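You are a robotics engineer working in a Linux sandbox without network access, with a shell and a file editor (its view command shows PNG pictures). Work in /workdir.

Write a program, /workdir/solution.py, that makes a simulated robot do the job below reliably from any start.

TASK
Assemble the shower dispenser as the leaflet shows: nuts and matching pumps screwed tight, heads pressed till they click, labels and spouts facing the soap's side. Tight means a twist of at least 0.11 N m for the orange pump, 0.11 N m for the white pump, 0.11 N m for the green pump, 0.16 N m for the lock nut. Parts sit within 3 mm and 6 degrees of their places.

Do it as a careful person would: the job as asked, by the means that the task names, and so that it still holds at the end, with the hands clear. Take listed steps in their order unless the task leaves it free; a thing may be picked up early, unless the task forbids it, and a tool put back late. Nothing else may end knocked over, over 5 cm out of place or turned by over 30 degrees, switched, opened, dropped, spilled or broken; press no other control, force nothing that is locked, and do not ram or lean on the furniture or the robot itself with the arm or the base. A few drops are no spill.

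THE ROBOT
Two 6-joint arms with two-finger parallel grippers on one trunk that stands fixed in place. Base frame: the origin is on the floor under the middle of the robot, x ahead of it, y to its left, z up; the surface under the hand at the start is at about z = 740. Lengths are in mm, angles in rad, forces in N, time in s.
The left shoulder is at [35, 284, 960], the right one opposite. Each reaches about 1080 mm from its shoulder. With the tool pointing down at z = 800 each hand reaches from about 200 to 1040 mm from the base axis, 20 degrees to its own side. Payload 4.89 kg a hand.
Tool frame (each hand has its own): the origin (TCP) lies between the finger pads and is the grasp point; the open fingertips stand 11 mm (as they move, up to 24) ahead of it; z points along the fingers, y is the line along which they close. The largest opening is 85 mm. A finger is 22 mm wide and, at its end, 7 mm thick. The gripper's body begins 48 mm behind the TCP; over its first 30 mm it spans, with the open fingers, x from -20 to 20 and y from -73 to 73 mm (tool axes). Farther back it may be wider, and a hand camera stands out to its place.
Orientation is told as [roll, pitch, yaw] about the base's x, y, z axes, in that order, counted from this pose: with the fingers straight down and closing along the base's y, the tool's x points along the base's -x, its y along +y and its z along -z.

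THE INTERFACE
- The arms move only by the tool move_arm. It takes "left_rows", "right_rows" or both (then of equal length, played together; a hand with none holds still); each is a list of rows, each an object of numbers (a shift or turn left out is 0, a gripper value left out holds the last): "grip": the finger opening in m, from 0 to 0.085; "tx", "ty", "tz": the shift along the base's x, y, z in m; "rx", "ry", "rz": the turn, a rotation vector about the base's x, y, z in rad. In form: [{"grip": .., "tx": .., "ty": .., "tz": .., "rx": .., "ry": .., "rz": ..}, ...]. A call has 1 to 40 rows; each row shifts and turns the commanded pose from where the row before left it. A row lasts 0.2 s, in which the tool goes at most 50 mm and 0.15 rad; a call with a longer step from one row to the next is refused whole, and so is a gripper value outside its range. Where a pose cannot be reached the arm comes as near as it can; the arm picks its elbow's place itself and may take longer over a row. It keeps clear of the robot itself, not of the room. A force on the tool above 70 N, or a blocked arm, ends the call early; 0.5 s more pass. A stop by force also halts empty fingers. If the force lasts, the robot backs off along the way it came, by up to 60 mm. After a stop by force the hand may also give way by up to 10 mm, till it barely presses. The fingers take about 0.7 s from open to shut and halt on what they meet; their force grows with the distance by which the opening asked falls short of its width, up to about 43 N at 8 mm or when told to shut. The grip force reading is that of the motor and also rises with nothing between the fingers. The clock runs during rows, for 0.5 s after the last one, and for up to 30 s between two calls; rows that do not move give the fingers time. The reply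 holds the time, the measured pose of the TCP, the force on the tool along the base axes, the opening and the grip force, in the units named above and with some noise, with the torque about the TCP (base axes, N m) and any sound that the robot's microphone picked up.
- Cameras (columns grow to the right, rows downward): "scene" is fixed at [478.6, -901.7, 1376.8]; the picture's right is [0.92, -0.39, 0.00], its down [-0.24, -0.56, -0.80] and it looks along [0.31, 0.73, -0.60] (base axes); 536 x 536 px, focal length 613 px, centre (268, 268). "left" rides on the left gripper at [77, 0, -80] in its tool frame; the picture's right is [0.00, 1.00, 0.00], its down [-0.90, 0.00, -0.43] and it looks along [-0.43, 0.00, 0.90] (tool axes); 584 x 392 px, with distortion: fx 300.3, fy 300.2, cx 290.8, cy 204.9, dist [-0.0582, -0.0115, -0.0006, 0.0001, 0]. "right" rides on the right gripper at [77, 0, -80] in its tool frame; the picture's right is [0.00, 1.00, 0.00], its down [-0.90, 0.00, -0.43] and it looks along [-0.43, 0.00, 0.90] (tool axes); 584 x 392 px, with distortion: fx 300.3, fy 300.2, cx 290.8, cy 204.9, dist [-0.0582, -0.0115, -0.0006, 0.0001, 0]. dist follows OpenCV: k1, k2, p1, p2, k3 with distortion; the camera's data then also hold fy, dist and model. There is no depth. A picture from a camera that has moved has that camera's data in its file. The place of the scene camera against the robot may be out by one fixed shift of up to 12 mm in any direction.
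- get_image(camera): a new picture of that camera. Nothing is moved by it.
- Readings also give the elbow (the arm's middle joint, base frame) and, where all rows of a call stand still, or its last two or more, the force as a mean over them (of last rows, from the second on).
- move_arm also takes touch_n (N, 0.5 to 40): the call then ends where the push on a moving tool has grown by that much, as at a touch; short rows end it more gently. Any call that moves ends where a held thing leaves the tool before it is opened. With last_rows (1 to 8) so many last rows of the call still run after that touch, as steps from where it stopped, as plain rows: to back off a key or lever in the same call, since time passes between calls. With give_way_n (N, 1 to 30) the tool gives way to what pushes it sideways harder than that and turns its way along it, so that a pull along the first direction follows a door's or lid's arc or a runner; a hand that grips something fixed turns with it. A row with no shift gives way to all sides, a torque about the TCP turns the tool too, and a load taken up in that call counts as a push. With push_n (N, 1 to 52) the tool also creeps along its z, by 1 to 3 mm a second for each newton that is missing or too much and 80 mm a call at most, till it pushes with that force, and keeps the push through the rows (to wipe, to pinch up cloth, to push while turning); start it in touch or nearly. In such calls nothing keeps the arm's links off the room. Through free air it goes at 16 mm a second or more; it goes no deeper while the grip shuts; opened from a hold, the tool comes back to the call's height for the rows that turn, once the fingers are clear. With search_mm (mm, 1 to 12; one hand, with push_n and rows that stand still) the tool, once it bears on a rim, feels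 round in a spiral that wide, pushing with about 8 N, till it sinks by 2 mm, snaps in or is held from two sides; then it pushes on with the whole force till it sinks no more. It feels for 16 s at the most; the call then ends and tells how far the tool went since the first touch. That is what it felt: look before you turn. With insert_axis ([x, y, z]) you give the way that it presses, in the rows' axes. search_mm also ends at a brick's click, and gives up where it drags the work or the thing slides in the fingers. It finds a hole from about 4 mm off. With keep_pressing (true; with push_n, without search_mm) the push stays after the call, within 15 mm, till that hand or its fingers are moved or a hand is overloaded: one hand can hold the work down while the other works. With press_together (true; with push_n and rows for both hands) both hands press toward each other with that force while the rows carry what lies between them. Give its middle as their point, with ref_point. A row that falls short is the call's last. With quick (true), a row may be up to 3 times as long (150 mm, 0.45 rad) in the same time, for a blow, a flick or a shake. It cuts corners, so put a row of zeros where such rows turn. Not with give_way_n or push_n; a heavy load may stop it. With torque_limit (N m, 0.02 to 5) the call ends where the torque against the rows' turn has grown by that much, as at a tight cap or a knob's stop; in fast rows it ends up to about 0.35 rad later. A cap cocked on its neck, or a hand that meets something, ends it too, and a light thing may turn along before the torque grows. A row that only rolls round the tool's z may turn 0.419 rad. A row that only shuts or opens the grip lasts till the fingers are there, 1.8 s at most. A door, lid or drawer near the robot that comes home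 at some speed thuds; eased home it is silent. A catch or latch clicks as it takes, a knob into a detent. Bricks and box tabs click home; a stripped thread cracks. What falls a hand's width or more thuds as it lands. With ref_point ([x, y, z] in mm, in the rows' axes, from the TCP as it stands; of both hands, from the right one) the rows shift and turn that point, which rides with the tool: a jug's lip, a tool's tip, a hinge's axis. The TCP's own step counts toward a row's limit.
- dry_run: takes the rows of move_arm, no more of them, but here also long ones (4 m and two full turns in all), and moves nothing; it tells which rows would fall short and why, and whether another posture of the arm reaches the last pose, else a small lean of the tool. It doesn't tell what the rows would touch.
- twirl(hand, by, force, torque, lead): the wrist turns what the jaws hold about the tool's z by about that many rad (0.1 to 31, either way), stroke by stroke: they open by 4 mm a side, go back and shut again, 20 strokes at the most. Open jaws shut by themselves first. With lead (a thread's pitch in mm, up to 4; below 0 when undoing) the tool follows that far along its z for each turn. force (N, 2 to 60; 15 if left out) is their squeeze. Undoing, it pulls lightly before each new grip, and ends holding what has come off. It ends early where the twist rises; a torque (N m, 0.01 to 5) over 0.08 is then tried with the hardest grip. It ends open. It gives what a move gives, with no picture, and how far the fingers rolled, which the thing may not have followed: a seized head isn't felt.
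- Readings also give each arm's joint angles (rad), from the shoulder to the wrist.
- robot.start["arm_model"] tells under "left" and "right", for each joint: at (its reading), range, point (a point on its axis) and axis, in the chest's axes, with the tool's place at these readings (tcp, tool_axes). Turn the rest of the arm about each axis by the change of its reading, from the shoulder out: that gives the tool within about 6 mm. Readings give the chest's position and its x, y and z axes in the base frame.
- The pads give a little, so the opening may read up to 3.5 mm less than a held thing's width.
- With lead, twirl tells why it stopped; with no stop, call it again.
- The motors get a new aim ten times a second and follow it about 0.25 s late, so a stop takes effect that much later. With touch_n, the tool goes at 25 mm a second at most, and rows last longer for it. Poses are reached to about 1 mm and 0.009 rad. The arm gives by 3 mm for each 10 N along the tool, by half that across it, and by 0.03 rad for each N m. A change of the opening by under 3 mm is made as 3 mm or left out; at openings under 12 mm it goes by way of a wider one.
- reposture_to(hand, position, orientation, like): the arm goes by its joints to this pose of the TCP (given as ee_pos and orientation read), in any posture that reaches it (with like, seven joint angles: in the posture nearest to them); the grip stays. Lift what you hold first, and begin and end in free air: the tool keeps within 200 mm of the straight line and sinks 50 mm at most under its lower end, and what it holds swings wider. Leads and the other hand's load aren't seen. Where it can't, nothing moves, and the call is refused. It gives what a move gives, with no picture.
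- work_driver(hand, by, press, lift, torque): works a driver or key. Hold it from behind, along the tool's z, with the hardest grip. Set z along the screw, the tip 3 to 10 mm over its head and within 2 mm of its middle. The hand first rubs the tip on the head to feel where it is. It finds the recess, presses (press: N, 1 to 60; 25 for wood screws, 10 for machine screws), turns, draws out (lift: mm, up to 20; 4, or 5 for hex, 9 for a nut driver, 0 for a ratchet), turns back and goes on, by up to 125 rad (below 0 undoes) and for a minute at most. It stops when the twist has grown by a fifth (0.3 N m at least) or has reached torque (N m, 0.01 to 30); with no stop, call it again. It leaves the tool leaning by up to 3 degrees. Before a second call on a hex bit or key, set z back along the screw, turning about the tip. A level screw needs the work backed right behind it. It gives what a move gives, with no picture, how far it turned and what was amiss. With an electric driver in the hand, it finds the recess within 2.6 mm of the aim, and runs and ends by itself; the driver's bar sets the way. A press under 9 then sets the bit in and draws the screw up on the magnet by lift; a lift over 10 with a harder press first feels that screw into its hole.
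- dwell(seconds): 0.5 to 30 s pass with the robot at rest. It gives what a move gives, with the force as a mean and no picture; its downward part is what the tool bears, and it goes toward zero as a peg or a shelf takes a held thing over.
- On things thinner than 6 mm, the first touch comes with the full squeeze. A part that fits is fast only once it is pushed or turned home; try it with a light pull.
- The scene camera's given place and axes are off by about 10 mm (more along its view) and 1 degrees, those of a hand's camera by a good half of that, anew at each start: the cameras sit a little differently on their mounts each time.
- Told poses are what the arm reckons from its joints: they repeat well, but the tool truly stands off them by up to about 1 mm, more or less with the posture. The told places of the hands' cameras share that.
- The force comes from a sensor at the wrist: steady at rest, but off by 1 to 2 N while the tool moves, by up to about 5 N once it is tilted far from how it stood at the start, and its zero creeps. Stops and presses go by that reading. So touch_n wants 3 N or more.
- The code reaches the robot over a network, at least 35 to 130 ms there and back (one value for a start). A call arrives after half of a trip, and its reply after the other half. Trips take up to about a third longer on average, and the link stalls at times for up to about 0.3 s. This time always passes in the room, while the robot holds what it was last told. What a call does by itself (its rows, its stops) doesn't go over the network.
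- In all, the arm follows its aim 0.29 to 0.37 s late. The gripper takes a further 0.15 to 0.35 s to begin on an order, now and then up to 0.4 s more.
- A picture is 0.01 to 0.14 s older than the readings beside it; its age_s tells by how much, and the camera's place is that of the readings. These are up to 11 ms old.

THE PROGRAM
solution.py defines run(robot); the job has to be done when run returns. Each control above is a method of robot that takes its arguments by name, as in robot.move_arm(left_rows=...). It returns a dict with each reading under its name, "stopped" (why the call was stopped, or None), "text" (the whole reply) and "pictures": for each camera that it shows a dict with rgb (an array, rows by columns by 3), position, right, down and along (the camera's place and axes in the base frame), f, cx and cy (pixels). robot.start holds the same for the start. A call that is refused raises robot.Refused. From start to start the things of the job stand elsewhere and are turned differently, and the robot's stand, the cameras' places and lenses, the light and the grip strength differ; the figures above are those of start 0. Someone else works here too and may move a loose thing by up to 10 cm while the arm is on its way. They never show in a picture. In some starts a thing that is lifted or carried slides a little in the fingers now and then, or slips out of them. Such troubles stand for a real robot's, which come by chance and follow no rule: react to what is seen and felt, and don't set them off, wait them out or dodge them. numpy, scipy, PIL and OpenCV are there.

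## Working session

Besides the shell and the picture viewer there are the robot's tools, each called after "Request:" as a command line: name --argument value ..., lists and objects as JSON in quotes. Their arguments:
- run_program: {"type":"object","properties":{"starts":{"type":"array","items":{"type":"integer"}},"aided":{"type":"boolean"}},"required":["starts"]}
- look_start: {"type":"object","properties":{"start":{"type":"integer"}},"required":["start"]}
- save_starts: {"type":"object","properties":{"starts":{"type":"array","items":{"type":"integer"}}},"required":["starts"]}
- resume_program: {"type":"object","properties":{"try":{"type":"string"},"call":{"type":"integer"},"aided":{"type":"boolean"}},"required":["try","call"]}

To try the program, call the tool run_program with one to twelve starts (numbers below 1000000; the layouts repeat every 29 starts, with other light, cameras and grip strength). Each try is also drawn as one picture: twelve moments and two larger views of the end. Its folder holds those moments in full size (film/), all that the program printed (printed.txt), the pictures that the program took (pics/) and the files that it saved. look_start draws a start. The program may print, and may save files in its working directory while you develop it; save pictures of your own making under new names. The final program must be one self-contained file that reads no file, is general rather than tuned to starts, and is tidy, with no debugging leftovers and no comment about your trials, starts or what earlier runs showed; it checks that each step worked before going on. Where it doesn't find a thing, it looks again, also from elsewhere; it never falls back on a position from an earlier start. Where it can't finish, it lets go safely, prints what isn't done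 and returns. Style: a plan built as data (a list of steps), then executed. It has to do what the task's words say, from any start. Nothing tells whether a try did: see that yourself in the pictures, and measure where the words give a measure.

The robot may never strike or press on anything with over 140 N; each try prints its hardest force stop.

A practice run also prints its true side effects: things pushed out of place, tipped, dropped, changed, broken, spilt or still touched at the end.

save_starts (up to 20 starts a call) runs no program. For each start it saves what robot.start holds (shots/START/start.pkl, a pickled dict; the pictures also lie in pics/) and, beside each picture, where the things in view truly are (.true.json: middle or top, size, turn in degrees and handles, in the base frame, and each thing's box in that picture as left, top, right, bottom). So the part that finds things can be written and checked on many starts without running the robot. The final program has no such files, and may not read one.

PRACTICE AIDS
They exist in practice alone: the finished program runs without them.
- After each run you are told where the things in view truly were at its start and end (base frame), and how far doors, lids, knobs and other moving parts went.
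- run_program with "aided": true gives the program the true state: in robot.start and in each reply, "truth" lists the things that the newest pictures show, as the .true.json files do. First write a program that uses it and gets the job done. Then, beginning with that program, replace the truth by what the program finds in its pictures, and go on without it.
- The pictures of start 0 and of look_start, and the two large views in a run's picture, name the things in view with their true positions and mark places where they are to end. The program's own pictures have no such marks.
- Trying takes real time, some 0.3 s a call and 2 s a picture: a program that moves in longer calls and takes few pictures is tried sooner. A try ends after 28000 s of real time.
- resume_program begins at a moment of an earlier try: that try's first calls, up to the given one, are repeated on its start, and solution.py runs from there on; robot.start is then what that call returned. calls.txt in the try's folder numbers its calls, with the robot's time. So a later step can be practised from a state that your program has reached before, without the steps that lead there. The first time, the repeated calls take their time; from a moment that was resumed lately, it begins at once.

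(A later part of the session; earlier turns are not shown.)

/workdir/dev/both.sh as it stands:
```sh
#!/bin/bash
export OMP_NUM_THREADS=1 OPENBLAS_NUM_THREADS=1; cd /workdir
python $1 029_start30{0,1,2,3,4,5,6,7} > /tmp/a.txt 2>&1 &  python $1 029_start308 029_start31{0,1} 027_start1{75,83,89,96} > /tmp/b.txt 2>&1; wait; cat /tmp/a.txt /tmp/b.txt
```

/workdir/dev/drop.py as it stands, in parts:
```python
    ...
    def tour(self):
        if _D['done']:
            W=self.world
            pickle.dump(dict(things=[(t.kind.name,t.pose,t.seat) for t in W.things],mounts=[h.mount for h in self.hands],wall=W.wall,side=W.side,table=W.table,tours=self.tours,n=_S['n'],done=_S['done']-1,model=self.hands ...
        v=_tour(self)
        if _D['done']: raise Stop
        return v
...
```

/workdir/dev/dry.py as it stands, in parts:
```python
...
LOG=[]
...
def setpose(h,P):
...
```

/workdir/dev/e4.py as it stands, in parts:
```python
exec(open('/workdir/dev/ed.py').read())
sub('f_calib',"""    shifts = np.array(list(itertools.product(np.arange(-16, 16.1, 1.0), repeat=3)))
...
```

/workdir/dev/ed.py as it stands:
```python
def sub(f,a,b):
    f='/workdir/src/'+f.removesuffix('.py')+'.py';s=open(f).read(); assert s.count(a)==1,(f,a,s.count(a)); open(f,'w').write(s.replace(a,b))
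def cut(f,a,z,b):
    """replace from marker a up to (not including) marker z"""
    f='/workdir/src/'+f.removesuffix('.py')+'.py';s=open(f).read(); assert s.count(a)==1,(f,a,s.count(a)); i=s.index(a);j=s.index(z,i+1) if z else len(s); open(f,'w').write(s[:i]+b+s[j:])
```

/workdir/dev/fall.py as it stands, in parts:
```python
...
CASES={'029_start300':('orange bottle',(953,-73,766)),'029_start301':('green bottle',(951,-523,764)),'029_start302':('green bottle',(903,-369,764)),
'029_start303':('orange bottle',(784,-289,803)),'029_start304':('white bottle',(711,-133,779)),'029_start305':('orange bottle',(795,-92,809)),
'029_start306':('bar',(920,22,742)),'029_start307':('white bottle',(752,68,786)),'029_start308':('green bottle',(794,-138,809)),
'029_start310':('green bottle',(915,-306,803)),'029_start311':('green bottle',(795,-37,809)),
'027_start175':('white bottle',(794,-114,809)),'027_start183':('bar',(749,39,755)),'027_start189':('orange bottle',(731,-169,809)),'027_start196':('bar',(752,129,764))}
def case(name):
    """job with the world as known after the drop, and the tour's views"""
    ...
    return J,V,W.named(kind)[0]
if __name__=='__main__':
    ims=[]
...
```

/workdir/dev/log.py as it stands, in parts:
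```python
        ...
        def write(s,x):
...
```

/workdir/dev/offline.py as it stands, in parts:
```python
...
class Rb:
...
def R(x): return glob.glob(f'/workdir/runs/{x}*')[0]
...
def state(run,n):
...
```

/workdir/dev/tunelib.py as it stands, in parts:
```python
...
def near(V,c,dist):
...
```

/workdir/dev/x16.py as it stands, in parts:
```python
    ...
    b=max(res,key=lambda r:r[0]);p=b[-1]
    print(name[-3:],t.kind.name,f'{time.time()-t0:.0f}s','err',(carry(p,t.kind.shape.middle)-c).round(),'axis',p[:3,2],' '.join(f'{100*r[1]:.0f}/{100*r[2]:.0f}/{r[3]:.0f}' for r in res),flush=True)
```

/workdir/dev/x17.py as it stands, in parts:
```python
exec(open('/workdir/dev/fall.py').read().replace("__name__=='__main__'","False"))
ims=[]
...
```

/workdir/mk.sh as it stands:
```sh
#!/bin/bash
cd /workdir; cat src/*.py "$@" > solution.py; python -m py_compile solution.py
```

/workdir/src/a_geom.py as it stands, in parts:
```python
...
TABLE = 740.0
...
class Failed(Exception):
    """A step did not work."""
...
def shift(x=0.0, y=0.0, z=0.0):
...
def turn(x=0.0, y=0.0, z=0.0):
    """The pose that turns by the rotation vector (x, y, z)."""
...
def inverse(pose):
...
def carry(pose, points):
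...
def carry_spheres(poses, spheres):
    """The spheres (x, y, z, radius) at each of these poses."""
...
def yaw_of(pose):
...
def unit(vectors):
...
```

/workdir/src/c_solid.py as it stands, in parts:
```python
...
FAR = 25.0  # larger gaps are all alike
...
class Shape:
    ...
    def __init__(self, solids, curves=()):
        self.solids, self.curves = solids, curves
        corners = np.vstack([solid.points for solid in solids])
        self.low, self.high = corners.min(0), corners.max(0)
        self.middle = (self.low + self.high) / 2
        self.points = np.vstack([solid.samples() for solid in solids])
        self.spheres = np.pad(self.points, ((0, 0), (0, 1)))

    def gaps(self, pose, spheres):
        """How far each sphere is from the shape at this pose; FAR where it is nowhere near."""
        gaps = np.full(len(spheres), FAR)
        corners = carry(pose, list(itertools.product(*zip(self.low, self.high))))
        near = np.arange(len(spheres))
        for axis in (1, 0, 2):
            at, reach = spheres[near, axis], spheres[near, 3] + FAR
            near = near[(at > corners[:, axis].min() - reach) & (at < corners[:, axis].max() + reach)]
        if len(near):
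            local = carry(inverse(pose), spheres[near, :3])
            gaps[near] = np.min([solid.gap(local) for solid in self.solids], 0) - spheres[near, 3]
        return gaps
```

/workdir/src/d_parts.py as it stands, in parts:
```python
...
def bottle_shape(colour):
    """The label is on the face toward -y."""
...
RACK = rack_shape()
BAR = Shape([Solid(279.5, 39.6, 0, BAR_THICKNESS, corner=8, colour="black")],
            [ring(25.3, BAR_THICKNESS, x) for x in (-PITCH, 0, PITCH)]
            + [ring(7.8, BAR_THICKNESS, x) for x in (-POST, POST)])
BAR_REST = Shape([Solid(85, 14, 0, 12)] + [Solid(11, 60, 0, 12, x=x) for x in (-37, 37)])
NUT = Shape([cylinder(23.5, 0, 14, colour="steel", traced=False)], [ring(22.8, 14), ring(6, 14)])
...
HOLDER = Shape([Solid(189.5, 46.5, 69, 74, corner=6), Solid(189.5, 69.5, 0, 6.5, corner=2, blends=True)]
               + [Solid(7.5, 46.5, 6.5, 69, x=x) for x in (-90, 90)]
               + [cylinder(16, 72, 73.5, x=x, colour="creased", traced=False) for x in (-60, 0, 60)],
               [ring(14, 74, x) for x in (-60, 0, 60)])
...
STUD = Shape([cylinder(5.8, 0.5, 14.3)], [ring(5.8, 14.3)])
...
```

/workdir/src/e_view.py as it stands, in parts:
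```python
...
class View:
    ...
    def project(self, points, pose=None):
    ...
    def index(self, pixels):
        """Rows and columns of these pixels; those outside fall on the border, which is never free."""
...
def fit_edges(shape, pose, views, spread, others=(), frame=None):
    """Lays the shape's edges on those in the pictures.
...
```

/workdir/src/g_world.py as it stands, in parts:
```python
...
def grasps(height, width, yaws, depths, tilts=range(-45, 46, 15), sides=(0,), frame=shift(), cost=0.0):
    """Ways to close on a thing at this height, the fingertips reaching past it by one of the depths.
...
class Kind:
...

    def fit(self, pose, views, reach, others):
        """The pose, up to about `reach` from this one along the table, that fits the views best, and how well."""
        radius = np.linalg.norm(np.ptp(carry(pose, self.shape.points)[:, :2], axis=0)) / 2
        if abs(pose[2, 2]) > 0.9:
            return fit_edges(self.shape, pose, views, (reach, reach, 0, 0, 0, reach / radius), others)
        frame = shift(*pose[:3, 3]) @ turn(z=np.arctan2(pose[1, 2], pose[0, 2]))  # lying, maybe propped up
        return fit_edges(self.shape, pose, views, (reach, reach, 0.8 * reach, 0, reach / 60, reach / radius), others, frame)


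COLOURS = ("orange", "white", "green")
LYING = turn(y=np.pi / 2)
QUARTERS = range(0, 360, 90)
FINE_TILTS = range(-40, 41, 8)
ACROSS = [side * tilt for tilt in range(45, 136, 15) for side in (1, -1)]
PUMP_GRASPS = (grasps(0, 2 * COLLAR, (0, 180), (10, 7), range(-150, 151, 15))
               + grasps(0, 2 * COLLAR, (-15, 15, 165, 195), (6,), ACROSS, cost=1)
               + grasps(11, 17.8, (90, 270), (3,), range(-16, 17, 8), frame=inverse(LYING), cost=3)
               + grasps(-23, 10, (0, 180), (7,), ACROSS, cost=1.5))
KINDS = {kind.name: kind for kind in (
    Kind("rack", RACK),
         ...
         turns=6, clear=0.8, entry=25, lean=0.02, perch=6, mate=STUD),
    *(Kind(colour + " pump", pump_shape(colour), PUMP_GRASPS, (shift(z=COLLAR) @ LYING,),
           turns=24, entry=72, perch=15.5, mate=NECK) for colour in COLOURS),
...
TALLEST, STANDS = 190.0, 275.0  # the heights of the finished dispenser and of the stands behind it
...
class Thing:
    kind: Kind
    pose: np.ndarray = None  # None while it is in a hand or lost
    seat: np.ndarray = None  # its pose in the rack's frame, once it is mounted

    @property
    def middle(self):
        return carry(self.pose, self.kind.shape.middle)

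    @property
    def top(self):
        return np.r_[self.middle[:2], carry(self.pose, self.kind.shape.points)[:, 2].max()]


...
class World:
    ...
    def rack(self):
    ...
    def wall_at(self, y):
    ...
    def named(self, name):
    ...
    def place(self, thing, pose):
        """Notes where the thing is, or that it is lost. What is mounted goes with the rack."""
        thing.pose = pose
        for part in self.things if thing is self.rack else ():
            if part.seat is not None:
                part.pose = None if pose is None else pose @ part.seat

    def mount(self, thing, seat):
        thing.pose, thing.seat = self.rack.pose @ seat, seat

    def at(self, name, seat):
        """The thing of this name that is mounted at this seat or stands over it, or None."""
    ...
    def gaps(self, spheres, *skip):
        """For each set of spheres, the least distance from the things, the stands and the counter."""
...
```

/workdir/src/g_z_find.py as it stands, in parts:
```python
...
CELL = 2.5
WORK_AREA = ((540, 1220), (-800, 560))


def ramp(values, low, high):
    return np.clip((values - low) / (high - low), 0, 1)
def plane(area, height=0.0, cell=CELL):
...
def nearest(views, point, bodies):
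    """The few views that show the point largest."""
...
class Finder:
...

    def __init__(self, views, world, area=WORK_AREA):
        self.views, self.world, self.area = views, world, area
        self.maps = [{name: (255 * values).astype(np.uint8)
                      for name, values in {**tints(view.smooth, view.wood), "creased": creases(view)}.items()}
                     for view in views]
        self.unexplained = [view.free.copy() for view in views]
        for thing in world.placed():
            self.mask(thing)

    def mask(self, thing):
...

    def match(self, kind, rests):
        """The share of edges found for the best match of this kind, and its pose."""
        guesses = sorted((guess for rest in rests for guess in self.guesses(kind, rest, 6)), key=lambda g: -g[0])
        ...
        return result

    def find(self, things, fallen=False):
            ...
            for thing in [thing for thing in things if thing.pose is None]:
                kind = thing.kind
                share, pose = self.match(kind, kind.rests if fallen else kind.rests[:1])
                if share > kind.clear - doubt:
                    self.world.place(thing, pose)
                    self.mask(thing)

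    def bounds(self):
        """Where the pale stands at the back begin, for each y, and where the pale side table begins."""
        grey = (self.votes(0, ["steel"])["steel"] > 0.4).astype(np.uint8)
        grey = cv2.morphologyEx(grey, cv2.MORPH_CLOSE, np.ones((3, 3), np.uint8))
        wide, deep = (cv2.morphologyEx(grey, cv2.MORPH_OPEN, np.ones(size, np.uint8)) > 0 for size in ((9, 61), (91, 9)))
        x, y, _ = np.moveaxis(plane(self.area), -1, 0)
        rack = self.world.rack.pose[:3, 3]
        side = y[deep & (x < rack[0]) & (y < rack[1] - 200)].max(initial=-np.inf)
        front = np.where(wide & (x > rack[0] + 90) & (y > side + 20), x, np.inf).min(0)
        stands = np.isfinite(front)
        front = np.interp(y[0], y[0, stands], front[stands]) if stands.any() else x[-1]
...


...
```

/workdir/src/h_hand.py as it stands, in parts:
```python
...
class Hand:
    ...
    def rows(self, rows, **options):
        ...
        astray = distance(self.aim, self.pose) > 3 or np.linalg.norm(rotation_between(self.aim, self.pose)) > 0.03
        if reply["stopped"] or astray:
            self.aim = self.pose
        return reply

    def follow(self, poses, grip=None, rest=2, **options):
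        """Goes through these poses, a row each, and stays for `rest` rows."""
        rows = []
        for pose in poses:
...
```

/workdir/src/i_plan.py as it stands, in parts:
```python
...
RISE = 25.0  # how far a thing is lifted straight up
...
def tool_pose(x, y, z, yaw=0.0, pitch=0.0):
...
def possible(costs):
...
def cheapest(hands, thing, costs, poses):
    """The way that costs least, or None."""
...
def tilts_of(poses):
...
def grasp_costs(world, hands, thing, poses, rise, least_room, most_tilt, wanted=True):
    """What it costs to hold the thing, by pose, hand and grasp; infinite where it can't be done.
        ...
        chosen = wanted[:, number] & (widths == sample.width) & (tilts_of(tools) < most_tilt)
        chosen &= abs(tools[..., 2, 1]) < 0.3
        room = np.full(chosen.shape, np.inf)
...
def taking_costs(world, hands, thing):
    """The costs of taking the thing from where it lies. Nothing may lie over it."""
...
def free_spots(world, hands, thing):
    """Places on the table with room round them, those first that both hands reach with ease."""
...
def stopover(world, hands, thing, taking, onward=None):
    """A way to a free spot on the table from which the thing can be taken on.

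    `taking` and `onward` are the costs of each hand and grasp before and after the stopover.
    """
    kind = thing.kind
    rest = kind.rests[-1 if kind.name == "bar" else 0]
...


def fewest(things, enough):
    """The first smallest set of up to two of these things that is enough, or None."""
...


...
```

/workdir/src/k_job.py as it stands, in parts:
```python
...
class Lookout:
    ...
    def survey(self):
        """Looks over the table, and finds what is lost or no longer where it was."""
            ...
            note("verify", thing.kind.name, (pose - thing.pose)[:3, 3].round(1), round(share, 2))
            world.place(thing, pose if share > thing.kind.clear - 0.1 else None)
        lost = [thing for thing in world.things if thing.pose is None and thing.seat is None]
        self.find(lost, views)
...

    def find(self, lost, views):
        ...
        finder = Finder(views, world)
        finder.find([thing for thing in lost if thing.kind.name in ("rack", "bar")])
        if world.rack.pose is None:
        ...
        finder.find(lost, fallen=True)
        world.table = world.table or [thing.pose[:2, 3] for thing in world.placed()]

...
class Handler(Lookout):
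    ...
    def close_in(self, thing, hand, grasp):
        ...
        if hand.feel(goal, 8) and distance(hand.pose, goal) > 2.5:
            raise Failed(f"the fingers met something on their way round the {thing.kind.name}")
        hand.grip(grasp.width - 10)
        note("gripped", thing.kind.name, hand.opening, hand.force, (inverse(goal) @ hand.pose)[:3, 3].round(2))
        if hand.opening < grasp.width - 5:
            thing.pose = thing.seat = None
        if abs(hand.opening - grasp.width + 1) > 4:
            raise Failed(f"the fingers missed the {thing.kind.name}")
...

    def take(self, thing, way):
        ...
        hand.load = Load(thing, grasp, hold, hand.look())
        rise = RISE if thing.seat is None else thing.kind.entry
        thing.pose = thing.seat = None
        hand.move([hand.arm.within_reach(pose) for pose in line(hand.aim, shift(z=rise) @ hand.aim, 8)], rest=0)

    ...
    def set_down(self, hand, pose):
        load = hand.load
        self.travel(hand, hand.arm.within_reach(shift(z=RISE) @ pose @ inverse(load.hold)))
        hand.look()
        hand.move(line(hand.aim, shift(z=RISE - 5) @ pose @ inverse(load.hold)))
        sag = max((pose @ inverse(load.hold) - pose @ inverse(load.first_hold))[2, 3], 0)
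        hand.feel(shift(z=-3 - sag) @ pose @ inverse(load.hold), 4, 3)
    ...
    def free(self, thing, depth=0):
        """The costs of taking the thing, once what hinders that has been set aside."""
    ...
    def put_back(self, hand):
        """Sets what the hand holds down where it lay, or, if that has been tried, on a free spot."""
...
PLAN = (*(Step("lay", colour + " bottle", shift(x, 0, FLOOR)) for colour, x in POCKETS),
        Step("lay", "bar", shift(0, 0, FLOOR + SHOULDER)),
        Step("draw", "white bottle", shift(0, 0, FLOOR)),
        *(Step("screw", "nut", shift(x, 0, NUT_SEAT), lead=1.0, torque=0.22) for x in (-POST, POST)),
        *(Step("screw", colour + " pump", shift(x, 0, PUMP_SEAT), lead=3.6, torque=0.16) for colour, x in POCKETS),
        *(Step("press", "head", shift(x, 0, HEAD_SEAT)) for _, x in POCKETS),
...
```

View /workdir/pics/m.png

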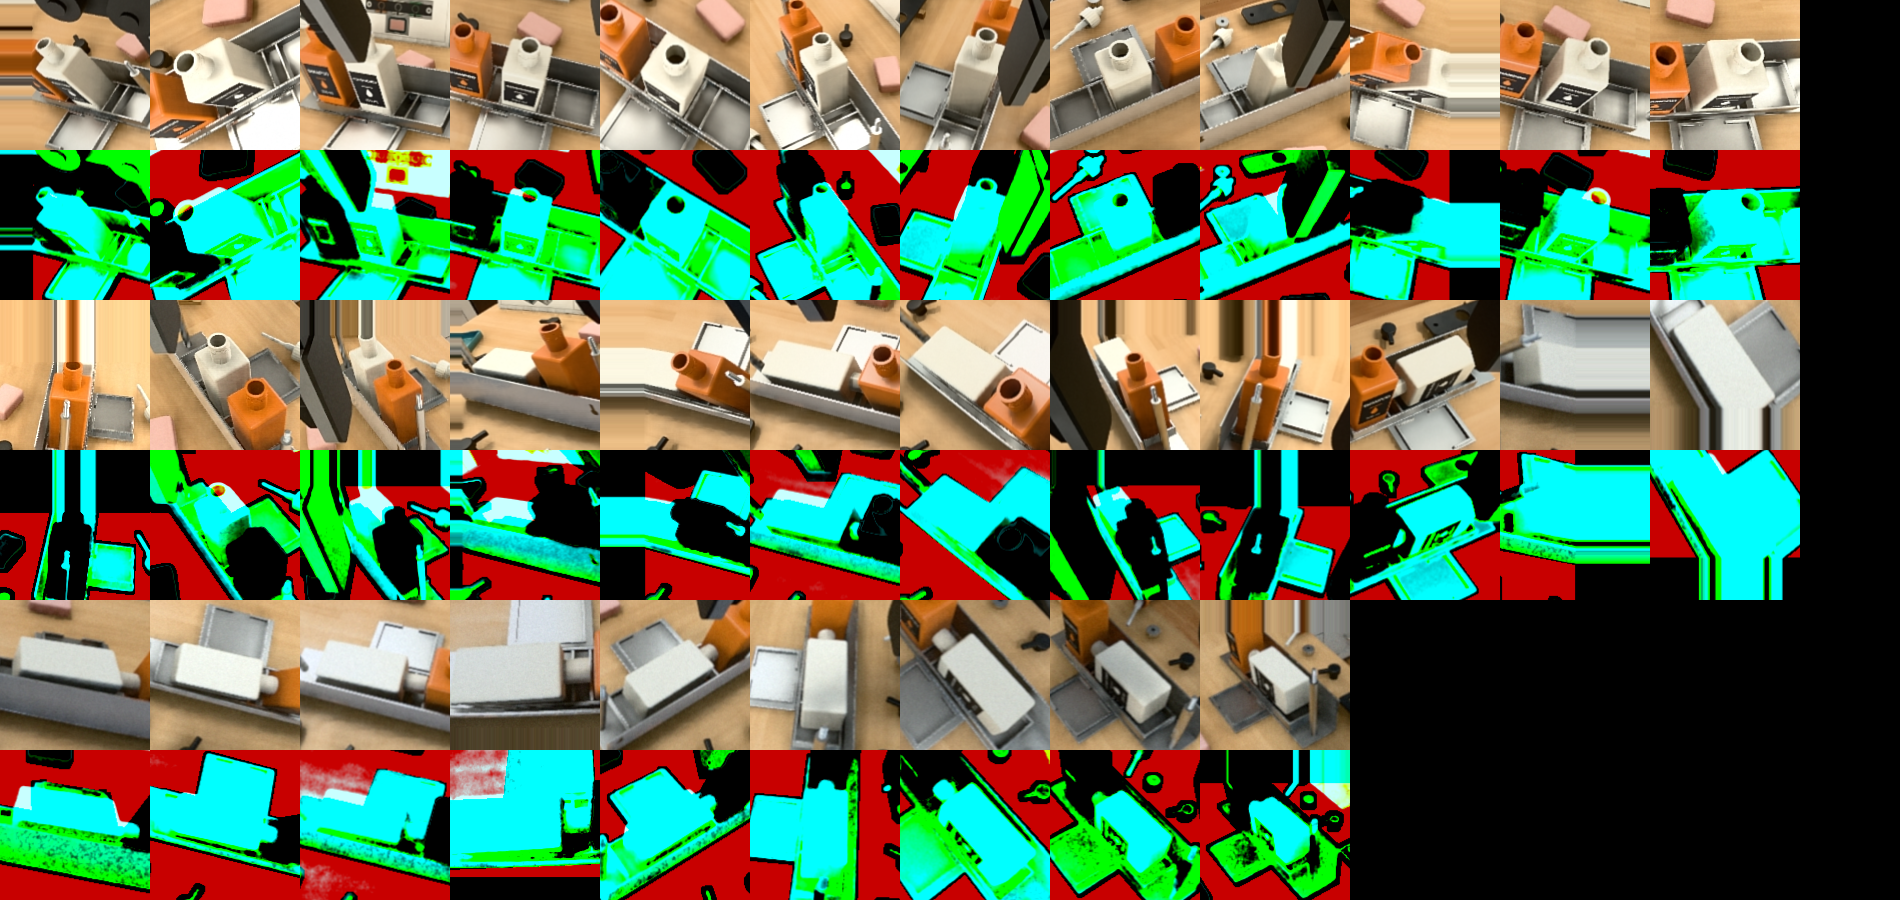

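```bash
cd /workdir; export OMP_NUM_THREADS=1 OPENBLAS_NUM_THREADS=1
cat > dev/e5.py <<'E'
exec(open('/workdir/dev/ed.py').read())
# shapes
sub('c_solid',"""        self.spheres = np.pad(self.points, ((0, 0), (0, 1)))
""","""        self.spheres = np.pad(self.points, ((0, 0), (0, 1)))
        self.radii = np.linalg.norm(np.cross((corners - self.middle)[:, None], np.eye(3)), axis=-1).max(0)
        self.colours = {colour for solid in solids for colour in (solid.colour or "").split()}

    def skin(self, count, random):
        \"\"\"Points spread over the surface, counted from the middle, and the normals there.\"\"\"
        hulls = [ConvexHull(solid.points) for solid in self.solids]
        corners = np.vstack([hull.points[hull.simplices] for hull in hulls]) - self.middle
        areas = np.linalg.norm(np.cross(corners[:, 1] - corners[:, 0], corners[:, 2] - corners[:, 0]), axis=1)
        chosen = np.searchsorted(np.cumsum(areas), (np.arange(count) + 0.5) / count * areas.sum())
        return (np.einsum("nk,nkj->nj", random.dirichlet(np.ones(3), count), corners[chosen]),
                np.vstack([hull.equations[:, :3] for hull in hulls])[chosen])
""")
cut('g_world',"    def fit(self, pose, views, reach, others):","\n\nCOLOURS =",'''    def fit(self, pose, views, reach, others):
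        """The pose up to about `reach` from this one that fits the views best, and how well. What stands, stays level."""
        shape = self.shape
        if any(abs(pose[2] - (shift(z=TABLE) @ rest)[2]).max() < 1e-4 and rest[2, 2] == 1 for rest in self.rests):
            return fit_edges(shape, pose, views, (reach, reach, 0, 0, 0, reach / shape.radii[2]), others)
        turns = reach / shape.radii * (1, 1, self.turns < 6)
        return fit_edges(shape, pose, views, (*[0.9 * reach] * 3, *turns), others, pose @ shift(*shape.middle))

    def righted(self, pose):
        """A pose that looks much like this one and suits the grasps: top up, and a round thing not rolled."""
        middle = shift(*self.shape.middle)
        pose = pose @ middle @ turn(x=np.pi * (pose[2, 2] < -0.5))
        if self.turns >= 6:
            x, y, z = pose[:3, 2]
            pose = shift(*pose[:3, 3]) @ turn(z=np.arctan2(y, x)) @ turn(y=np.arctan2(np.hypot(x, y), z))
        return pose @ inverse(middle)
''')
cut('g_world',"KINDS = {kind.name","    *(Kind(colour + \" pump\"",'''BOTTLE_GRASPS = (grasps(90, 47.4, QUARTERS, (14, 9))
                 + [grasp for height in (25, 50, 75) for grasp in grasps(height, 47.4, QUARTERS, (5, -12), ACROSS, cost=1)]
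                 + grasps(113, 22, range(0, 360, 45), (7,), range(-120, 121, 15), cost=3))
BAR_GRASPS = (grasps(2.5, 39.6, (0, 180), (4, 1), range(-30, 31, 10))
              + grasps(2.5, 39.6, (0, 180), (4, 1), (-10, 0, 10), (-125, -100, -70, -35, 35, 70, 100, 125), cost=1))
NUT_GRASPS = (grasps(7, 23.5, range(0, 360, 20), (4.5, 3, 1.5), range(-30, 31, 15))
              + grasps(10, 23.5, (0, 180), (0,), (-45, 45), cost=1) + grasps(7, 23.5, (0, 180), (5,), ACROSS, cost=2))
KINDS = {kind.name: kind for kind in (
    Kind("rack", RACK),
    Kind("holder", HOLDER, turns=2, clear=0.58),
    Kind("bar rest", BAR_REST, turns=2),
    *(Kind(colour + " bottle", bottle_shape(colour), BOTTLE_GRASPS, (shift(), shift(z=23.6) @ LYING),
           labelled=True, entry=75) for colour in COLOURS),
    Kind("bar", BAR, BAR_GRASPS, (shift(z=11.5), shift()), turns=2, entry=42, drop=2.5),
    Kind("nut", NUT, NUT_GRASPS, (shift(), shift(z=11.7) @ LYING),
         turns=6, clear=0.8, entry=25, lean=0.02, perch=6, mate=STUD),
''')
sub('g_world',"""once it is mounted

""","""once it is mounted
    last: np.ndarray = None  # its pose when it was lost

""")
sub('g_world',"""    def mount(self, thing, seat):""","""    def lose(self, thing):
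        thing.last, thing.seat = thing.pose, None
        self.place(thing, None)

    def mount(self, thing, seat):""")
sub('g_world',"""Notes where the thing is, or that it is lost. What""","""Notes where the thing is. What""")
# finder
sub('g_z_find',"""WORK_AREA = ((540, 1220), (-800, 560))
""","""WORK_AREA = ((540, 1220), (-800, 560))
HUES = {"orange", "green", "pink", "teal"}  # colours that nothing in the background has
FALL = 220.0  # how far to the side a falling thing gets
""")
sub('g_z_find',"""    def __init__(self, views, world, area=WORK_AREA):
        self.views, self.world, self.area = views, world, area
""","""    def __init__(self, views, world):
        self.views, self.world = views, world
""")
s=open('/workdir/src/g_z_find.py').read().replace('self.area','WORK_AREA');open('/workdir/src/g_z_find.py','w').write(s)
cut('g_z_find',"    def match(self, kind, rests):","    def bounds(self):",'''    def evidence(self, colours, points):
        """For each point and view, from -100 to 100: how much the pixel there speaks for a thing of these colours."""
        top = plane(WORK_AREA, cell=4)
        top = top[(top[..., 0] < self.world.wall_at(top[..., 1])) & (top[..., 1] > self.world.side)]
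        layers = []
        for view, maps, unexplained in zip(self.views, self.maps, self.unexplained):
            bare = np.zeros(view.free.shape, np.uint8)
            bare[view.index(view.project(top))] = 1
            bare = unexplained & (cv2.morphologyEx(bare, cv2.MORPH_CLOSE, np.ones((9, 9), np.uint8)) > 0)
            alike, telling = (np.max([maps[colour] for colour in some], 0) / 255 for some in (colours, colours & HUES or colours))
            worth = np.where(bare, 2 * alike - 1, view.free * (telling - 0.3) * (1 if colours & HUES else 0.1))
            worth = (100 * cv2.GaussianBlur(worth, (0, 0), 1.5)).astype(np.int8)
            layers.append(worth[view.index(view.project(points, view.pose.astype(np.float32)))])
        return np.stack(layers, -1)

    def tumbles(self, kind, near):
        """Poses of any kind round this point in which a thing best covers the pixels of its colours, and how well."""
        shape, random, cell = kind.shape, np.random.default_rng(0), 3.0
        area = [(middle - FALL, middle + FALL) for middle in near[:2]]
        points = np.stack([plane(area, height, cell) for height in np.arange(-3, 160, cell)], 2).astype(np.float32)
        evidence = self.evidence(shape.colours, points)
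        depth = np.where(points[..., 0] > self.world.wall_at(points[..., 1]), 50, 3)  # the stands are not solid
        evidence[self.world.gaps(np.pad(points[..., None, :], [(0, 0)] * 4 + [(0, 1)])) < -depth] = -100
        evidence[:, :, 0] = -100
        skin, normals = shape.skin(200, random)
        eyes = np.array([view.eye for view in self.views])

        def cover(places, turns):
            turns = turns.transpose(0, 2, 1)
            cells = ((skin @ turns + places[:, None] - points[0, 0, 0]) / cell).round().astype(int)
            facing = abs(normals @ turns @ unit(eyes - places[:, None]).transpose(0, 2, 1))
            return (evidence[tuple(cells.clip(0, np.array(depth.shape) - 1).T)].swapaxes(0, 1) * facing).mean((1, 2)) / 50

        odds = evidence.mean(-1).clip(0.01).ravel() ** 3
        places = points.reshape(-1, 3)[random.choice(len(odds), 2000, p=odds / odds.sum())]
        turns = Rotation.random(len(places), random).as_matrix()
        scores = cover(places, turns)
        places, turns, scores = (values[np.argsort(-scores)[:200]] for values in (places, turns, scores))
        for size in np.geomspace(30, 1, 250):
            steps = size * random.normal(size=(len(places), 6)) * (random.random((len(places), 6)) < 0.4)
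            tried = (places + np.einsum("nij,nj->ni", turns, steps[:, :3]),
                     turns @ Rotation.from_rotvec(steps[:, 3:] / shape.radii).as_matrix())
            new = cover(*tried)
            better = new > scores
            places[better], turns[better], scores[better] = tried[0][better], tried[1][better], new[better]
        found = []
        for number in np.argsort(-scores):
            pose = shift(*places[number]) @ turn(*Rotation.from_matrix(turns[number]).as_rotvec()) @ shift(*-shape.middle)
            if len(found) < 14 and all(shape.gaps(other, carry_spheres(pose, shape.spheres)[0]).max() > 8 for _, other in found):
                found.append((scores[number], pose))
        return [(score, kind.righted(pose)) for score, pose in found]

    def fit(self, kind, pose, reach):
        bodies = self.world.bodies()
        return kind.fit(pose, nearest(self.views, carry(pose, kind.shape.middle), bodies), reach, bodies)

    def match(self, kind, rests):
        """The best pose for a thing of this kind that rests on the table, and the share of its edges that were found."""
        guesses = sorted((guess for rest in rests for guess in self.guesses(kind, rest, 6)), key=lambda g: -g[0])
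        best, result = 0.0, (None, 0.0)
        for score, pose in guesses:
            if score > max(0.1, 0.6 * guesses[0][0]) and result[1] < 0.88:
                pose, share = self.fit(kind, pose, 5.0)
                note("  guess", kind.name, pose[:3, 3].round(), round(score, 2), round(share, 2))
                if share + score / 2 > best:
                    best, result = share + score / 2, (pose, share)
        return result

    def rematch(self, thing, seats):
        """The same for a thing that was lost: it may be where it was, in one of these seats, or have fallen any way."""
        kind = thing.kind
        fits = [self.match(kind, kind.rests), self.fit(kind, thing.last, 2.0)]
        if kind.grasps and max(share for _, share in fits) < 0.88:
            for score, pose in [(0, seat) for seat in seats] + self.tumbles(kind, thing.last[:3, 3]):
                pose, share = self.fit(kind, self.fit(kind, pose, 5.0)[0], 2.0)
                note("  guess tumble", kind.name, pose[:3, 3].round(), pose[:3, 2].round(2), round(score, 2), round(share, 2))
                fits += [(kind.righted(pose), share - 0.05)] * (share > kind.clear)
        return max(fits, key=lambda fit: fit[1])

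    def find(self, things, seats=()):
        """Gives these things the poses at which they show, the clearest first. `seats` are pairs of name and pose."""
        for doubt in (0.0, 0.15):
            for thing in [thing for thing in things if thing.pose is None]:
                kind = thing.kind
                if thing.last is None:
                    pose, share = self.match(kind, kind.rests if doubt else kind.rests[:1])
                else:
                    pose, share = self.rematch(thing, [seat for name, seat in seats if name == kind.name])
                if share > kind.clear - doubt:
                    self.world.place(thing, pose)
                    self.mask(thing)

''')
# hands
sub('h_hand',"""        if reply["stopped"] or astray:
            self.aim = self.pose
""","""        if reply["stopped"] or astray:
            self.aim = self.pose
        load = self.load
        if load and ("left the tool" in str(reply["stopped"]) or self.opening < load.grasp.width - 7):
            load.thing.last, self.load = self.pose @ load.hold, None
            raise Failed(f"the {load.thing.kind.name} slipped out of the fingers")
""")
sub('i_plan',"chosen &= abs(tools[..., 2, 1]) < 0.3","chosen &= abs(tools[..., 2, 1]) < 0.6")
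cut('i_plan',"    kind = thing.kind\n    rest = kind.rests","def fewest(",'''    kind = thing.kind
    onward = np.zeros(taking.shape) if onward is None else onward
    for rest in [rest for rest in kind.rests if carry(rest, kind.shape.points)[:, 2].min() < 1 and possible(taking)]:
        for spot in free_spots(world, hands, thing):
            poses = np.array([shift(*spot, TABLE) @ turn(z=np.radians(yaw)) @ rest for yaw in range(0, 360, 30)])
            clear = world.gaps(carry_spheres(poses, kind.shape.spheres), thing) > 15
            wanted = clear[:, None, None] & (np.isfinite(taking) | np.isfinite(onward))
            halting = grasp_costs(world, hands, thing, poses, RISE, 4, 1.1, wanted)
            way = cheapest(hands, thing, taking + halting + (halting + onward).min((1, 2), keepdims=True), poses)
            if way:
                return way
        onward = [0 if abs(grasp.pose[2, 2]) > 0.7 and grasp.pose[2, 2] < 0 else np.inf for grasp in kind.grasps]
    return None


''')
sub('i_plan',"""    `taking` and `onward` are the costs of each hand and grasp before and after the stopover.
""","""    `taking` and `onward` are the costs of each hand and grasp before and after the stopover.
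    What can't be stood up at once is laid down so that it can be stood up from there.
""")
sub('i_plan',"[0 if abs(grasp.pose[2, 2]) > 0.7 and grasp.pose[2, 2] < 0 else np.inf for grasp in kind.grasps]","np.array([0 if tilts_of(grasp.pose) < 0.8 else np.inf for grasp in kind.grasps])")
# job
sub('k_job',"""            world.place(thing, pose if share > thing.kind.clear - 0.1 else None)
""","""            if share > thing.kind.clear - 0.1:
                world.place(thing, pose)
            else:
                world.lose(thing)
""")
cut('k_job',"        finder.find([thing for thing in lost if thing.kind.name in","        world.table = world.table or",'''        finder.find([thing for thing in lost if thing is world.rack])
        if world.rack.pose is None:
            return
        if not world.table:
            finder.find(world.named("bar"))
            world.wall, world.side = finder.bounds()
            world.things += [Thing(KINDS["bar rest"], shift(*bar.pose[:2, 3], TABLE) @ turn(z=yaw_of(bar.pose)))
                             for bar in world.named("bar") if bar.pose is not None]
        finder.find(lost, [(step.part, world.rack.pose @ step.seat) for step in PLAN])
''')
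sub('k_job',"""            raise Failed(f"the fingers met""","""            hand.snags.append(hand.pose)
            raise Failed(f"the fingers met""")
sub('k_job',"""        if hand.opening < grasp.width - 5:
            thing.pose = thing.seat = None
""","""        if hand.opening < grasp.width - 5:
            self.world.lose(thing)
""")
sub('k_job',"""thing.kind.entry
        thing.pose = thing.seat = None
""","""thing.kind.entry
        self.world.lose(thing)
""")
sub('k_job',"""            thing.pose = thing.seat = None
            raise Failed(f"the {step.part} is not on""","""            world.lose(thing)
            raise Failed(f"the {step.part} is not on""")
sub('k_job',"""            load = hand.load
            if load and hand.opening > load.grasp.width - 5:
                self.put_back(hand)
            elif load or hand.pose[2, 3] < TABLE + TALLEST + FAR:
""","""            if hand.load:
                self.put_back(hand)
            elif hand.pose[2, 3] < TABLE + TALLEST + FAR:
""")
E
python dev/e5.py && ./mk.sh && cat > dev/x18.py <<'E'
exec(open('/workdir/dev/fall.py').read().replace("__name__=='__main__'","False"))
def note(*w):
    if os.environ.get('V') or w[0] in('found','label'): print('   ',*w)
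for name in sys.argv[1:]:
    t0=time.time();J,V,t=case(name);c=np.array(CASES[name][1],float);W=J.world
    t.last=shift(*c[:2]+(50,-40),850);J.tour=lambda:list(V);J.look_at=lambda *a:[]
    J.survey()
    print(name[-3:],t.kind.name,f'{time.time()-t0:.0f}s',*(('err',(t.middle-c).round(),'axis',t.pose[:3,2]) if t.pose is not None else ['LOST']),flush=True)
    pickle.dump(dict(things=[(t.kind.name,t.pose,t.seat) for t in W.things],table=W.table,wall=W.wall,side=W.side,model=Rb(int(name[-3:])%29).start['arm_model']),open(R(name)+'/s9999.pkl','wb'))
E
dev/both.sh dev/x18.py
```

```text
    found orange bottle (array([892.2, -60.5, 766.4]), -100)
    label orange bottle [-0.02   nan  1.08 -0.02]
    found head (array([897. ,  25.6, 740. ]), -50)
    found nut (array([ 945.2, -117.8,  740. ]), -1)
300 orange bottle 22s err [ 1. -0.  1.] axis [ 0.98 -0.2   0.  ]
    found green bottle (array([ 889.7, -508.6,  763.3]), 52)
    label green bottle [ nan  nan 0.   0.98]
301 green bottle 8s err [-0. -0. -0.] axis [ 0.97 -0.24  0.01]
    found green bottle (array([ 843.4, -386.9,  764.4]), -80)
    label green bottle [0.85  nan 0.06 0.  ]
302 green bottle 8s err [1. 1. 0.] axis [ 0.96  0.29 -0.  ]
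    found orange bottle (array([ 783.6, -288.9,  740. ]), 19)
    label orange bottle [0.04 0.01 0.11 1.77]
303 orange bottle 19s err [-0.  0.  0.] axis [0. 0. 1.]
    found white bottle (array([ 765.2, -165.6,  787.1]), 60)
    label white bottle [-0.    0.14   nan  0.04]
304 white bottle 19s err [ 0. -1.  1.] axis [-0.86  0.5  -0.11]
    found orange bottle (array([795.3, -91.3, 746.3]), 0)
    label orange bottle [0.15 0.52 0.15 1.3 ]
305 orange bottle 19s err [0. 0. 0.] axis [-0. -0.  1.]
    found bar (array([920.3,  21.5, 740. ]), 110)
306 bar 5s err [ 0. -1.  0.] axis [0. 0. 1.]
    found white bottle (array([757.1,  31.2, 788.9]), -177)
    label white bottle [ nan  nan 0.   0.81]
307 white bottle 83s err [ 3. 26. -2.] axis [-0.03  1.   -0.08]
    found green bottle (array([ 793.9, -139. ,  746.2]), 0)
    label green bottle [0.13 0.56 0.35 1.16]
308 green bottle 19s err [-0. -0.  0.] axis [0.   0.01 1.  ]
    found green bottle (array([ 914.7, -306.1,  740. ]), 76)
    label green bottle [ nan 0.02 1.1  0.03]
310 green bottle 7s err [-0. -0.  0.] axis [0. 0. 1.]
    found green bottle (array([794.5, -37.7, 745.4]), 0)
    label green bottle [0.15 0.52 0.39 1.16]
311 green bottle 18s err [-0. -0. -1.] axis [0.   0.01 1.  ]
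    found white bottle (array([ 795.1, -114. ,  745.7]), -90)
    label white bottle [1.35 0.16 0.72 0.2 ]
175 white bottle 18s err [ 1. -0. -0.] axis [-0.01  0.    1.  ]
    found bar (array([748.7,  39.2, 752.6]), -86)
183 bar 17s err [-0.  0.  0.] axis [0.01 0.08 1.  ]
    found orange bottle (array([ 731. , -169.1,  746.3]), -6)
    label orange bottle [0.02 0.17 0.02 1.53]
189 orange bottle 19s err [0. 0. 0.] axis [0. 0. 1.]
    found bar (array([752.9, 130.4, 761. ]), -93)
    found head (array([732.1, 243.1, 740. ]), 48)
196 bar 29s err [ 1.  1. -0.] axis [-0.04 -0.    1.  ]
```

```bash
cd /workdir; export OMP_NUM_THREADS=1 OPENBLAS_NUM_THREADS=1
cat > dev/e6.py <<'E'
exec(open('/workdir/dev/ed.py').read())
cut('g_z_find',"        if kind.grasps and max(share for","    def find(self, things, seats",'''        if kind.grasps and max(share for _, share in fits) < 0.88:
            def refined(guess):
                return self.fit(kind, self.fit(kind, kind.righted(guess), 5.0)[0], 2.0)

            pose, _ = best = max(map(refined, [*seats, *self.tumbles(kind, thing.last[:3, 3])]), key=lambda fit: fit[1])
            pose, share = max(best, refined(pose @ kind.shape.flip), key=lambda fit: fit[1])
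            note("  tumble", kind.name, pose[:3, 3].round(), pose[:3, 2].round(2), round(share, 2), [round(s, 2) for _, s in fits])
            if share > kind.clear:
                fits.append((kind.righted(pose), share - 0.05))
        return max(fits, key=lambda fit: fit[1])

''')
sub('g_z_find',"""            if len(found) < 14 and all(shape.gaps(other, carry_spheres(pose, shape.spheres)[0]).max() > 8 for _, other in found):
                found.append((scores[number], pose))
        return [(score, kind.righted(pose)) for score, pose in found]
""","""            if all(shape.gaps(other, carry_spheres(pose, shape.spheres)[0]).max() > 8 for other in found):
                found.append(pose)
        return found[:14]
""")
sub('g_z_find',"pixels of its colours, and how well.","pixels of its colours.")
sub('g_z_find',"def tumbles(self, kind, near):","def tumbles(self, shape, near):")
sub('g_z_find',"shape, random, cell = kind.shape, np","random, cell = np")
sub('g_z_find',"self.tumbles(kind, ","self.tumbles(kind.shape, ")
sub('c_solid',"""        self.colours = {""","""        self.flip = shift(*solids[0].middle) @ turn(y=np.pi) @ shift(*-solids[0].middle)  # end for end
        self.colours = {""")
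cut('g_world',"        middle = shift(*self.shape.middle)","\n\nCOLOURS =",'''        pose = pose @ self.shape.flip if pose[2, 2] < -0.5 else pose
        if self.turns < 6:
            return pose
        x, y, z = pose[:3, 2]
        return shift(*pose[:3, 3]) @ turn(z=np.arctan2(y, x)) @ turn(y=np.arctan2(np.hypot(x, y), z))
''')
E
python dev/e6.py && ./mk.sh && sed -i "s/('found','label')/('found','  tumble')/" dev/x18.py && dev/both.sh dev/x18.py | grep -v found
```

```text
      tumble orange bottle [892. -60. 766.] [ 0.98 -0.2   0.  ] 0.88 [0.87, 0.24]
300 orange bottle 22s err [ 1. -0.  1.] axis [ 0.98 -0.2   0.  ]
301 green bottle 7s err [-0. -0. -0.] axis [ 0.97 -0.24  0.01]
302 green bottle 7s err [1. 1. 0.] axis [ 0.96  0.29 -0.  ]
      tumble orange bottle [ 783. -289.  740.] [ 0. -0.  1.] 0.88 [0.88, 0.23]
303 orange bottle 19s err [-0.  0.  0.] axis [0. 0. 1.]
      tumble white bottle [ 765. -166.  787.] [-0.86  0.5  -0.11] 0.88 [0.38, 0.26]
304 white bottle 18s err [ 0. -1.  1.] axis [-0.86  0.5  -0.11]
      tumble orange bottle [795. -91. 746.] [-0. -0.  1.] 0.81 [0.33, 0.37]
305 orange bottle 18s err [0. 0. 0.] axis [-0. -0.  1.]
306 bar 4s err [ 0. -1.  0.] axis [0. 0. 1.]
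      tumble white bottle [750. 131. 788.] [ 0.05 -1.   -0.01] 0.82 [0.44, 0.28]
307 white bottle 18s err [1. 0. 1.] axis [ 0.05 -1.   -0.01]
      tumble green bottle [ 796. -139.  747.] [-0.02  0.01  1.  ] 0.85 [0.42, 0.33]
308 green bottle 19s err [ 1. -0.  1.] axis [-0.02  0.01  1.  ]
310 green bottle 8s err [-0. -0.  0.] axis [0. 0. 1.]
      tumble green bottle [795. -36. 746.] [ 0.   -0.01  1.  ] 0.85 [0.48, 0.41]
311 green bottle 19s err [-0.  0. -0.] axis [ 0.   -0.01  1.  ]
      tumble white bottle [ 795. -114.  746.] [-0.01  0.    1.  ] 0.92 [0.45, 0.29]
175 white bottle 19s err [ 1. -0. -0.] axis [-0.01  0.    1.  ]
      tumble bar [749.  39. 753.] [0.01 0.08 1.  ] 0.79 [0.53, 0.0]
183 bar 17s err [-0.  0.  0.] axis [0.01 0.08 1.  ]
      tumble orange bottle [ 731. -169.  746.] [0. 0. 1.] 0.84 [0.41, 0.32]
189 orange bottle 19s err [0. 0. 0.] axis [0. 0. 1.]
      tumble bar [753. 130. 761.] [-0.04 -0.    1.  ] 0.9 [0.46, 0.2]
      tumble head [732. 243. 740.] [0.03 0.03 1.  ] 0.88 [0.88, 0.85]
196 bar 29s err [ 1.  1. -0.] axis [-0.04 -0.    1.  ]
```

```bash
cd /workdir; export OMP_NUM_THREADS=1 OPENBLAS_NUM_THREADS=1
cat > dev/dry2.py <<'E'
exec(open('/workdir/dev/dry.py').read().split('for r in sys.argv')[0])
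_note=note
def note(*w):
    _note(*w)
    if w[0]=='take': LOG[-1]+=f"({w[4]},{w[5]},w{w[7]:.0f})"
for r in sys.argv[1:]:
    t0=time.time();job=state(r,9999);LOG.clear()
    for h in job.hands: setpose(h,tool_pose(430,h.side*560,1120));h.aim=h.pose
    try:
        for step in PLAN[:4]:
            if not job.world.at(step.part,step.seat): getattr(job,step.action)(step)
    except Failed as f:
        LOG.append(f'FAILED {f}')
        if os.environ.get('V'): raise
    print(r[-3:],f'{time.time()-t0:.0f}s',' '.join(LOG),flush=True)
E
dev/both.sh dev/dry2.py
```

```text
300 3s FAILED there is no place to set the orange bottle down
301 3s FAILED there is no place to set the green bottle down
302 5s gB:r(0.03,0.0,w47) gB:r(0.79,0.79,w47) gB:r(0.0,0.0,w47) bar:r(0.0,0.0,w40)
303 3s oB:r(0.0,0.0,w47) wB:r(0.0,0.0,w47) gB:r(0.0,0.0,w47) bar:r(0.0,0.0,w40)
304 3s wB:l(0.9,0.79,w47) wB:r(0.0,0.0,w47) gB:r(0.0,0.0,w47) bar:r(0.0,0.0,w40)
305 2s oB:l(0.0,0.0,w47) wB:r(0.0,0.0,w47) gB:r(0.0,0.0,w47) bar:r(0.0,0.0,w40)
306 1s bar:l(0.0,0.0,w40) bar:r(0.0,0.0,w40)
307 3s FAILED there is no place to set the white bottle down
308 1s gB:r(0.02,0.0,w47) bar:r(0.0,0.0,w40)
310 1s gB:r(0.0,0.0,w47) bar:r(0.0,0.0,w40)
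311 1s gB:l(0.01,0.0,w47) bar:r(0.0,0.0,w40)
175 2s wB:r(0.01,0.0,w47) gB:r(0.0,0.0,w47) bar:r(0.0,0.0,w40)
183 1s bar:r(0.08,0.0,w40) bar:r(0.0,0.0,w40)
189 2s oB:l(0.0,0.0,w47) wB:r(0.0,0.0,w47) gB:r(0.0,0.0,w47) bar:r(0.0,0.0,w40)
196 0s FAILED there is no place to set the bar down
```

```bash
cd /workdir; export OMP_NUM_THREADS=1 OPENBLAS_NUM_THREADS=1
cat > dev/x19.py <<'E'
exec(open('/workdir/dev/fall.py').read().replace("__name__=='__main__'","False"))
for r in sys.argv[1:]:
    J=state(r,9999);W=J.world;t=W.named(CASES[r][0])[0]
    c=taking_costs(W,J.hands,t)[0];print(r,np.isfinite(c).sum(1),len(free_spots(W,J.hands,t)))
    for h,g in list(zip(*np.unravel_index(np.argsort(c,None),c.shape)))[:8]:
        if np.isfinite(c[h,g]): G=t.kind.grasps[g];print('  ',h,g,c[h,g].round(1),'w',G.width,'at',G.pose[:3,3].round(),'dir',G.pose[:3,2],'tilt',tilts_of(t.pose@G.pose).round(2))
E
python dev/x19.py 029_start30{0,1,7} 027_start196
```

```text
029_start300 [17 20] 16
   0 130 1.2 w 47.4 at [16. -0. 21.] dir [-0.97  0.    0.26] tilt 0.29
   1 130 1.2 w 47.4 at [16. -0. 21.] dir [-0.97  0.    0.26] tilt 0.29
   0 131 1.2 w 47.4 at [32. -0. 16.] dir [-0.97  0.    0.26] tilt 0.29
   1 243 1.2 w 47.4 at [32. -0. 41.] dir [-0.97  0.    0.26] tilt 0.29
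   1 131 1.2 w 47.4 at [32. -0. 16.] dir [-0.97  0.    0.26] tilt 0.29
   1 242 1.2 w 47.4 at [16. -0. 46.] dir [-0.97  0.    0.26] tilt 0.29
   1 73 1.3 w 47.4 at [32.  0. 16.] dir [-0.97  0.    0.26] tilt 0.29
   0 73 1.4 w 47.4 at [32.  0. 16.] dir [-0.97  0.    0.26] tilt 0.29
029_start301 [ 0 19] 15
   1 98 1.1 w 47.4 at [ -0. -17.  25.] dir [0. 1. 0.] tilt 0.01
   1 99 1.1 w 47.4 at [ -0. -34.  25.] dir [0. 1. 0.] tilt 0.01
   1 214 1.1 w 47.4 at [ -0. -16.  46.] dir [0.   0.97 0.26] tilt 0.27
   1 102 1.2 w 47.4 at [ -0. -16.  21.] dir [0.   0.97 0.26] tilt 0.27
   1 215 1.2 w 47.4 at [ -0. -32.  41.] dir [0.   0.97 0.26] tilt 0.27
   1 103 1.2 w 47.4 at [ -0. -32.  16.] dir [0.   0.97 0.26] tilt 0.27
   1 327 1.2 w 47.4 at [ -0. -32.  66.] dir [0.   0.97 0.26] tilt 0.27
   1 326 1.3 w 47.4 at [ -0. -16.  71.] dir [0.   0.97 0.26] tilt 0.27
029_start307 [2 2] 13
   1 407 4.7 w 22 at [ 17.   0. 109.] dir [-0.97  0.    0.26] tilt 0.25
   0 461 4.7 w 22 at [ 17.  -0. 109.] dir [-0.97  0.    0.26] tilt 0.25
   0 407 4.8 w 22 at [ 17.   0. 109.] dir [-0.97  0.    0.26] tilt 0.25
   1 461 4.8 w 22 at [ 17.  -0. 109.] dir [-0.97  0.    0.26] tilt 0.25
027_start196 [15  1] 16
   0 32 1.9 w 39.6 at [-73.   0.  21.] dir [ 0.17  0.   -0.98] tilt 0.17
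   0 118 1.9 w 39.6 at [-73.   0.  21.] dir [ 0.17 -0.   -0.98] tilt 0.17
   0 33 1.9 w 39.6 at [-74.   0.  24.] dir [ 0.17  0.   -0.98] tilt 0.17
   0 119 1.9 w 39.6 at [-74.   0.  24.] dir [ 0.17 -0.   -0.98] tilt 0.17
   0 48 2.0 w 39.6 at [-70.   0.  21.] dir [ 0.  0. -1.] tilt 0.04
   0 102 2.0 w 39.6 at [-70.   0.  21.] dir [-0.  0. -1.] tilt 0.04
   0 49 2.0 w 39.6 at [-70.   0.  24.] dir [ 0.  0. -1.] tilt 0.04
   0 103 2.0 w 39.6 at [-70.   0.  24.] dir [-0.  0. -1.] tilt 0.04
```

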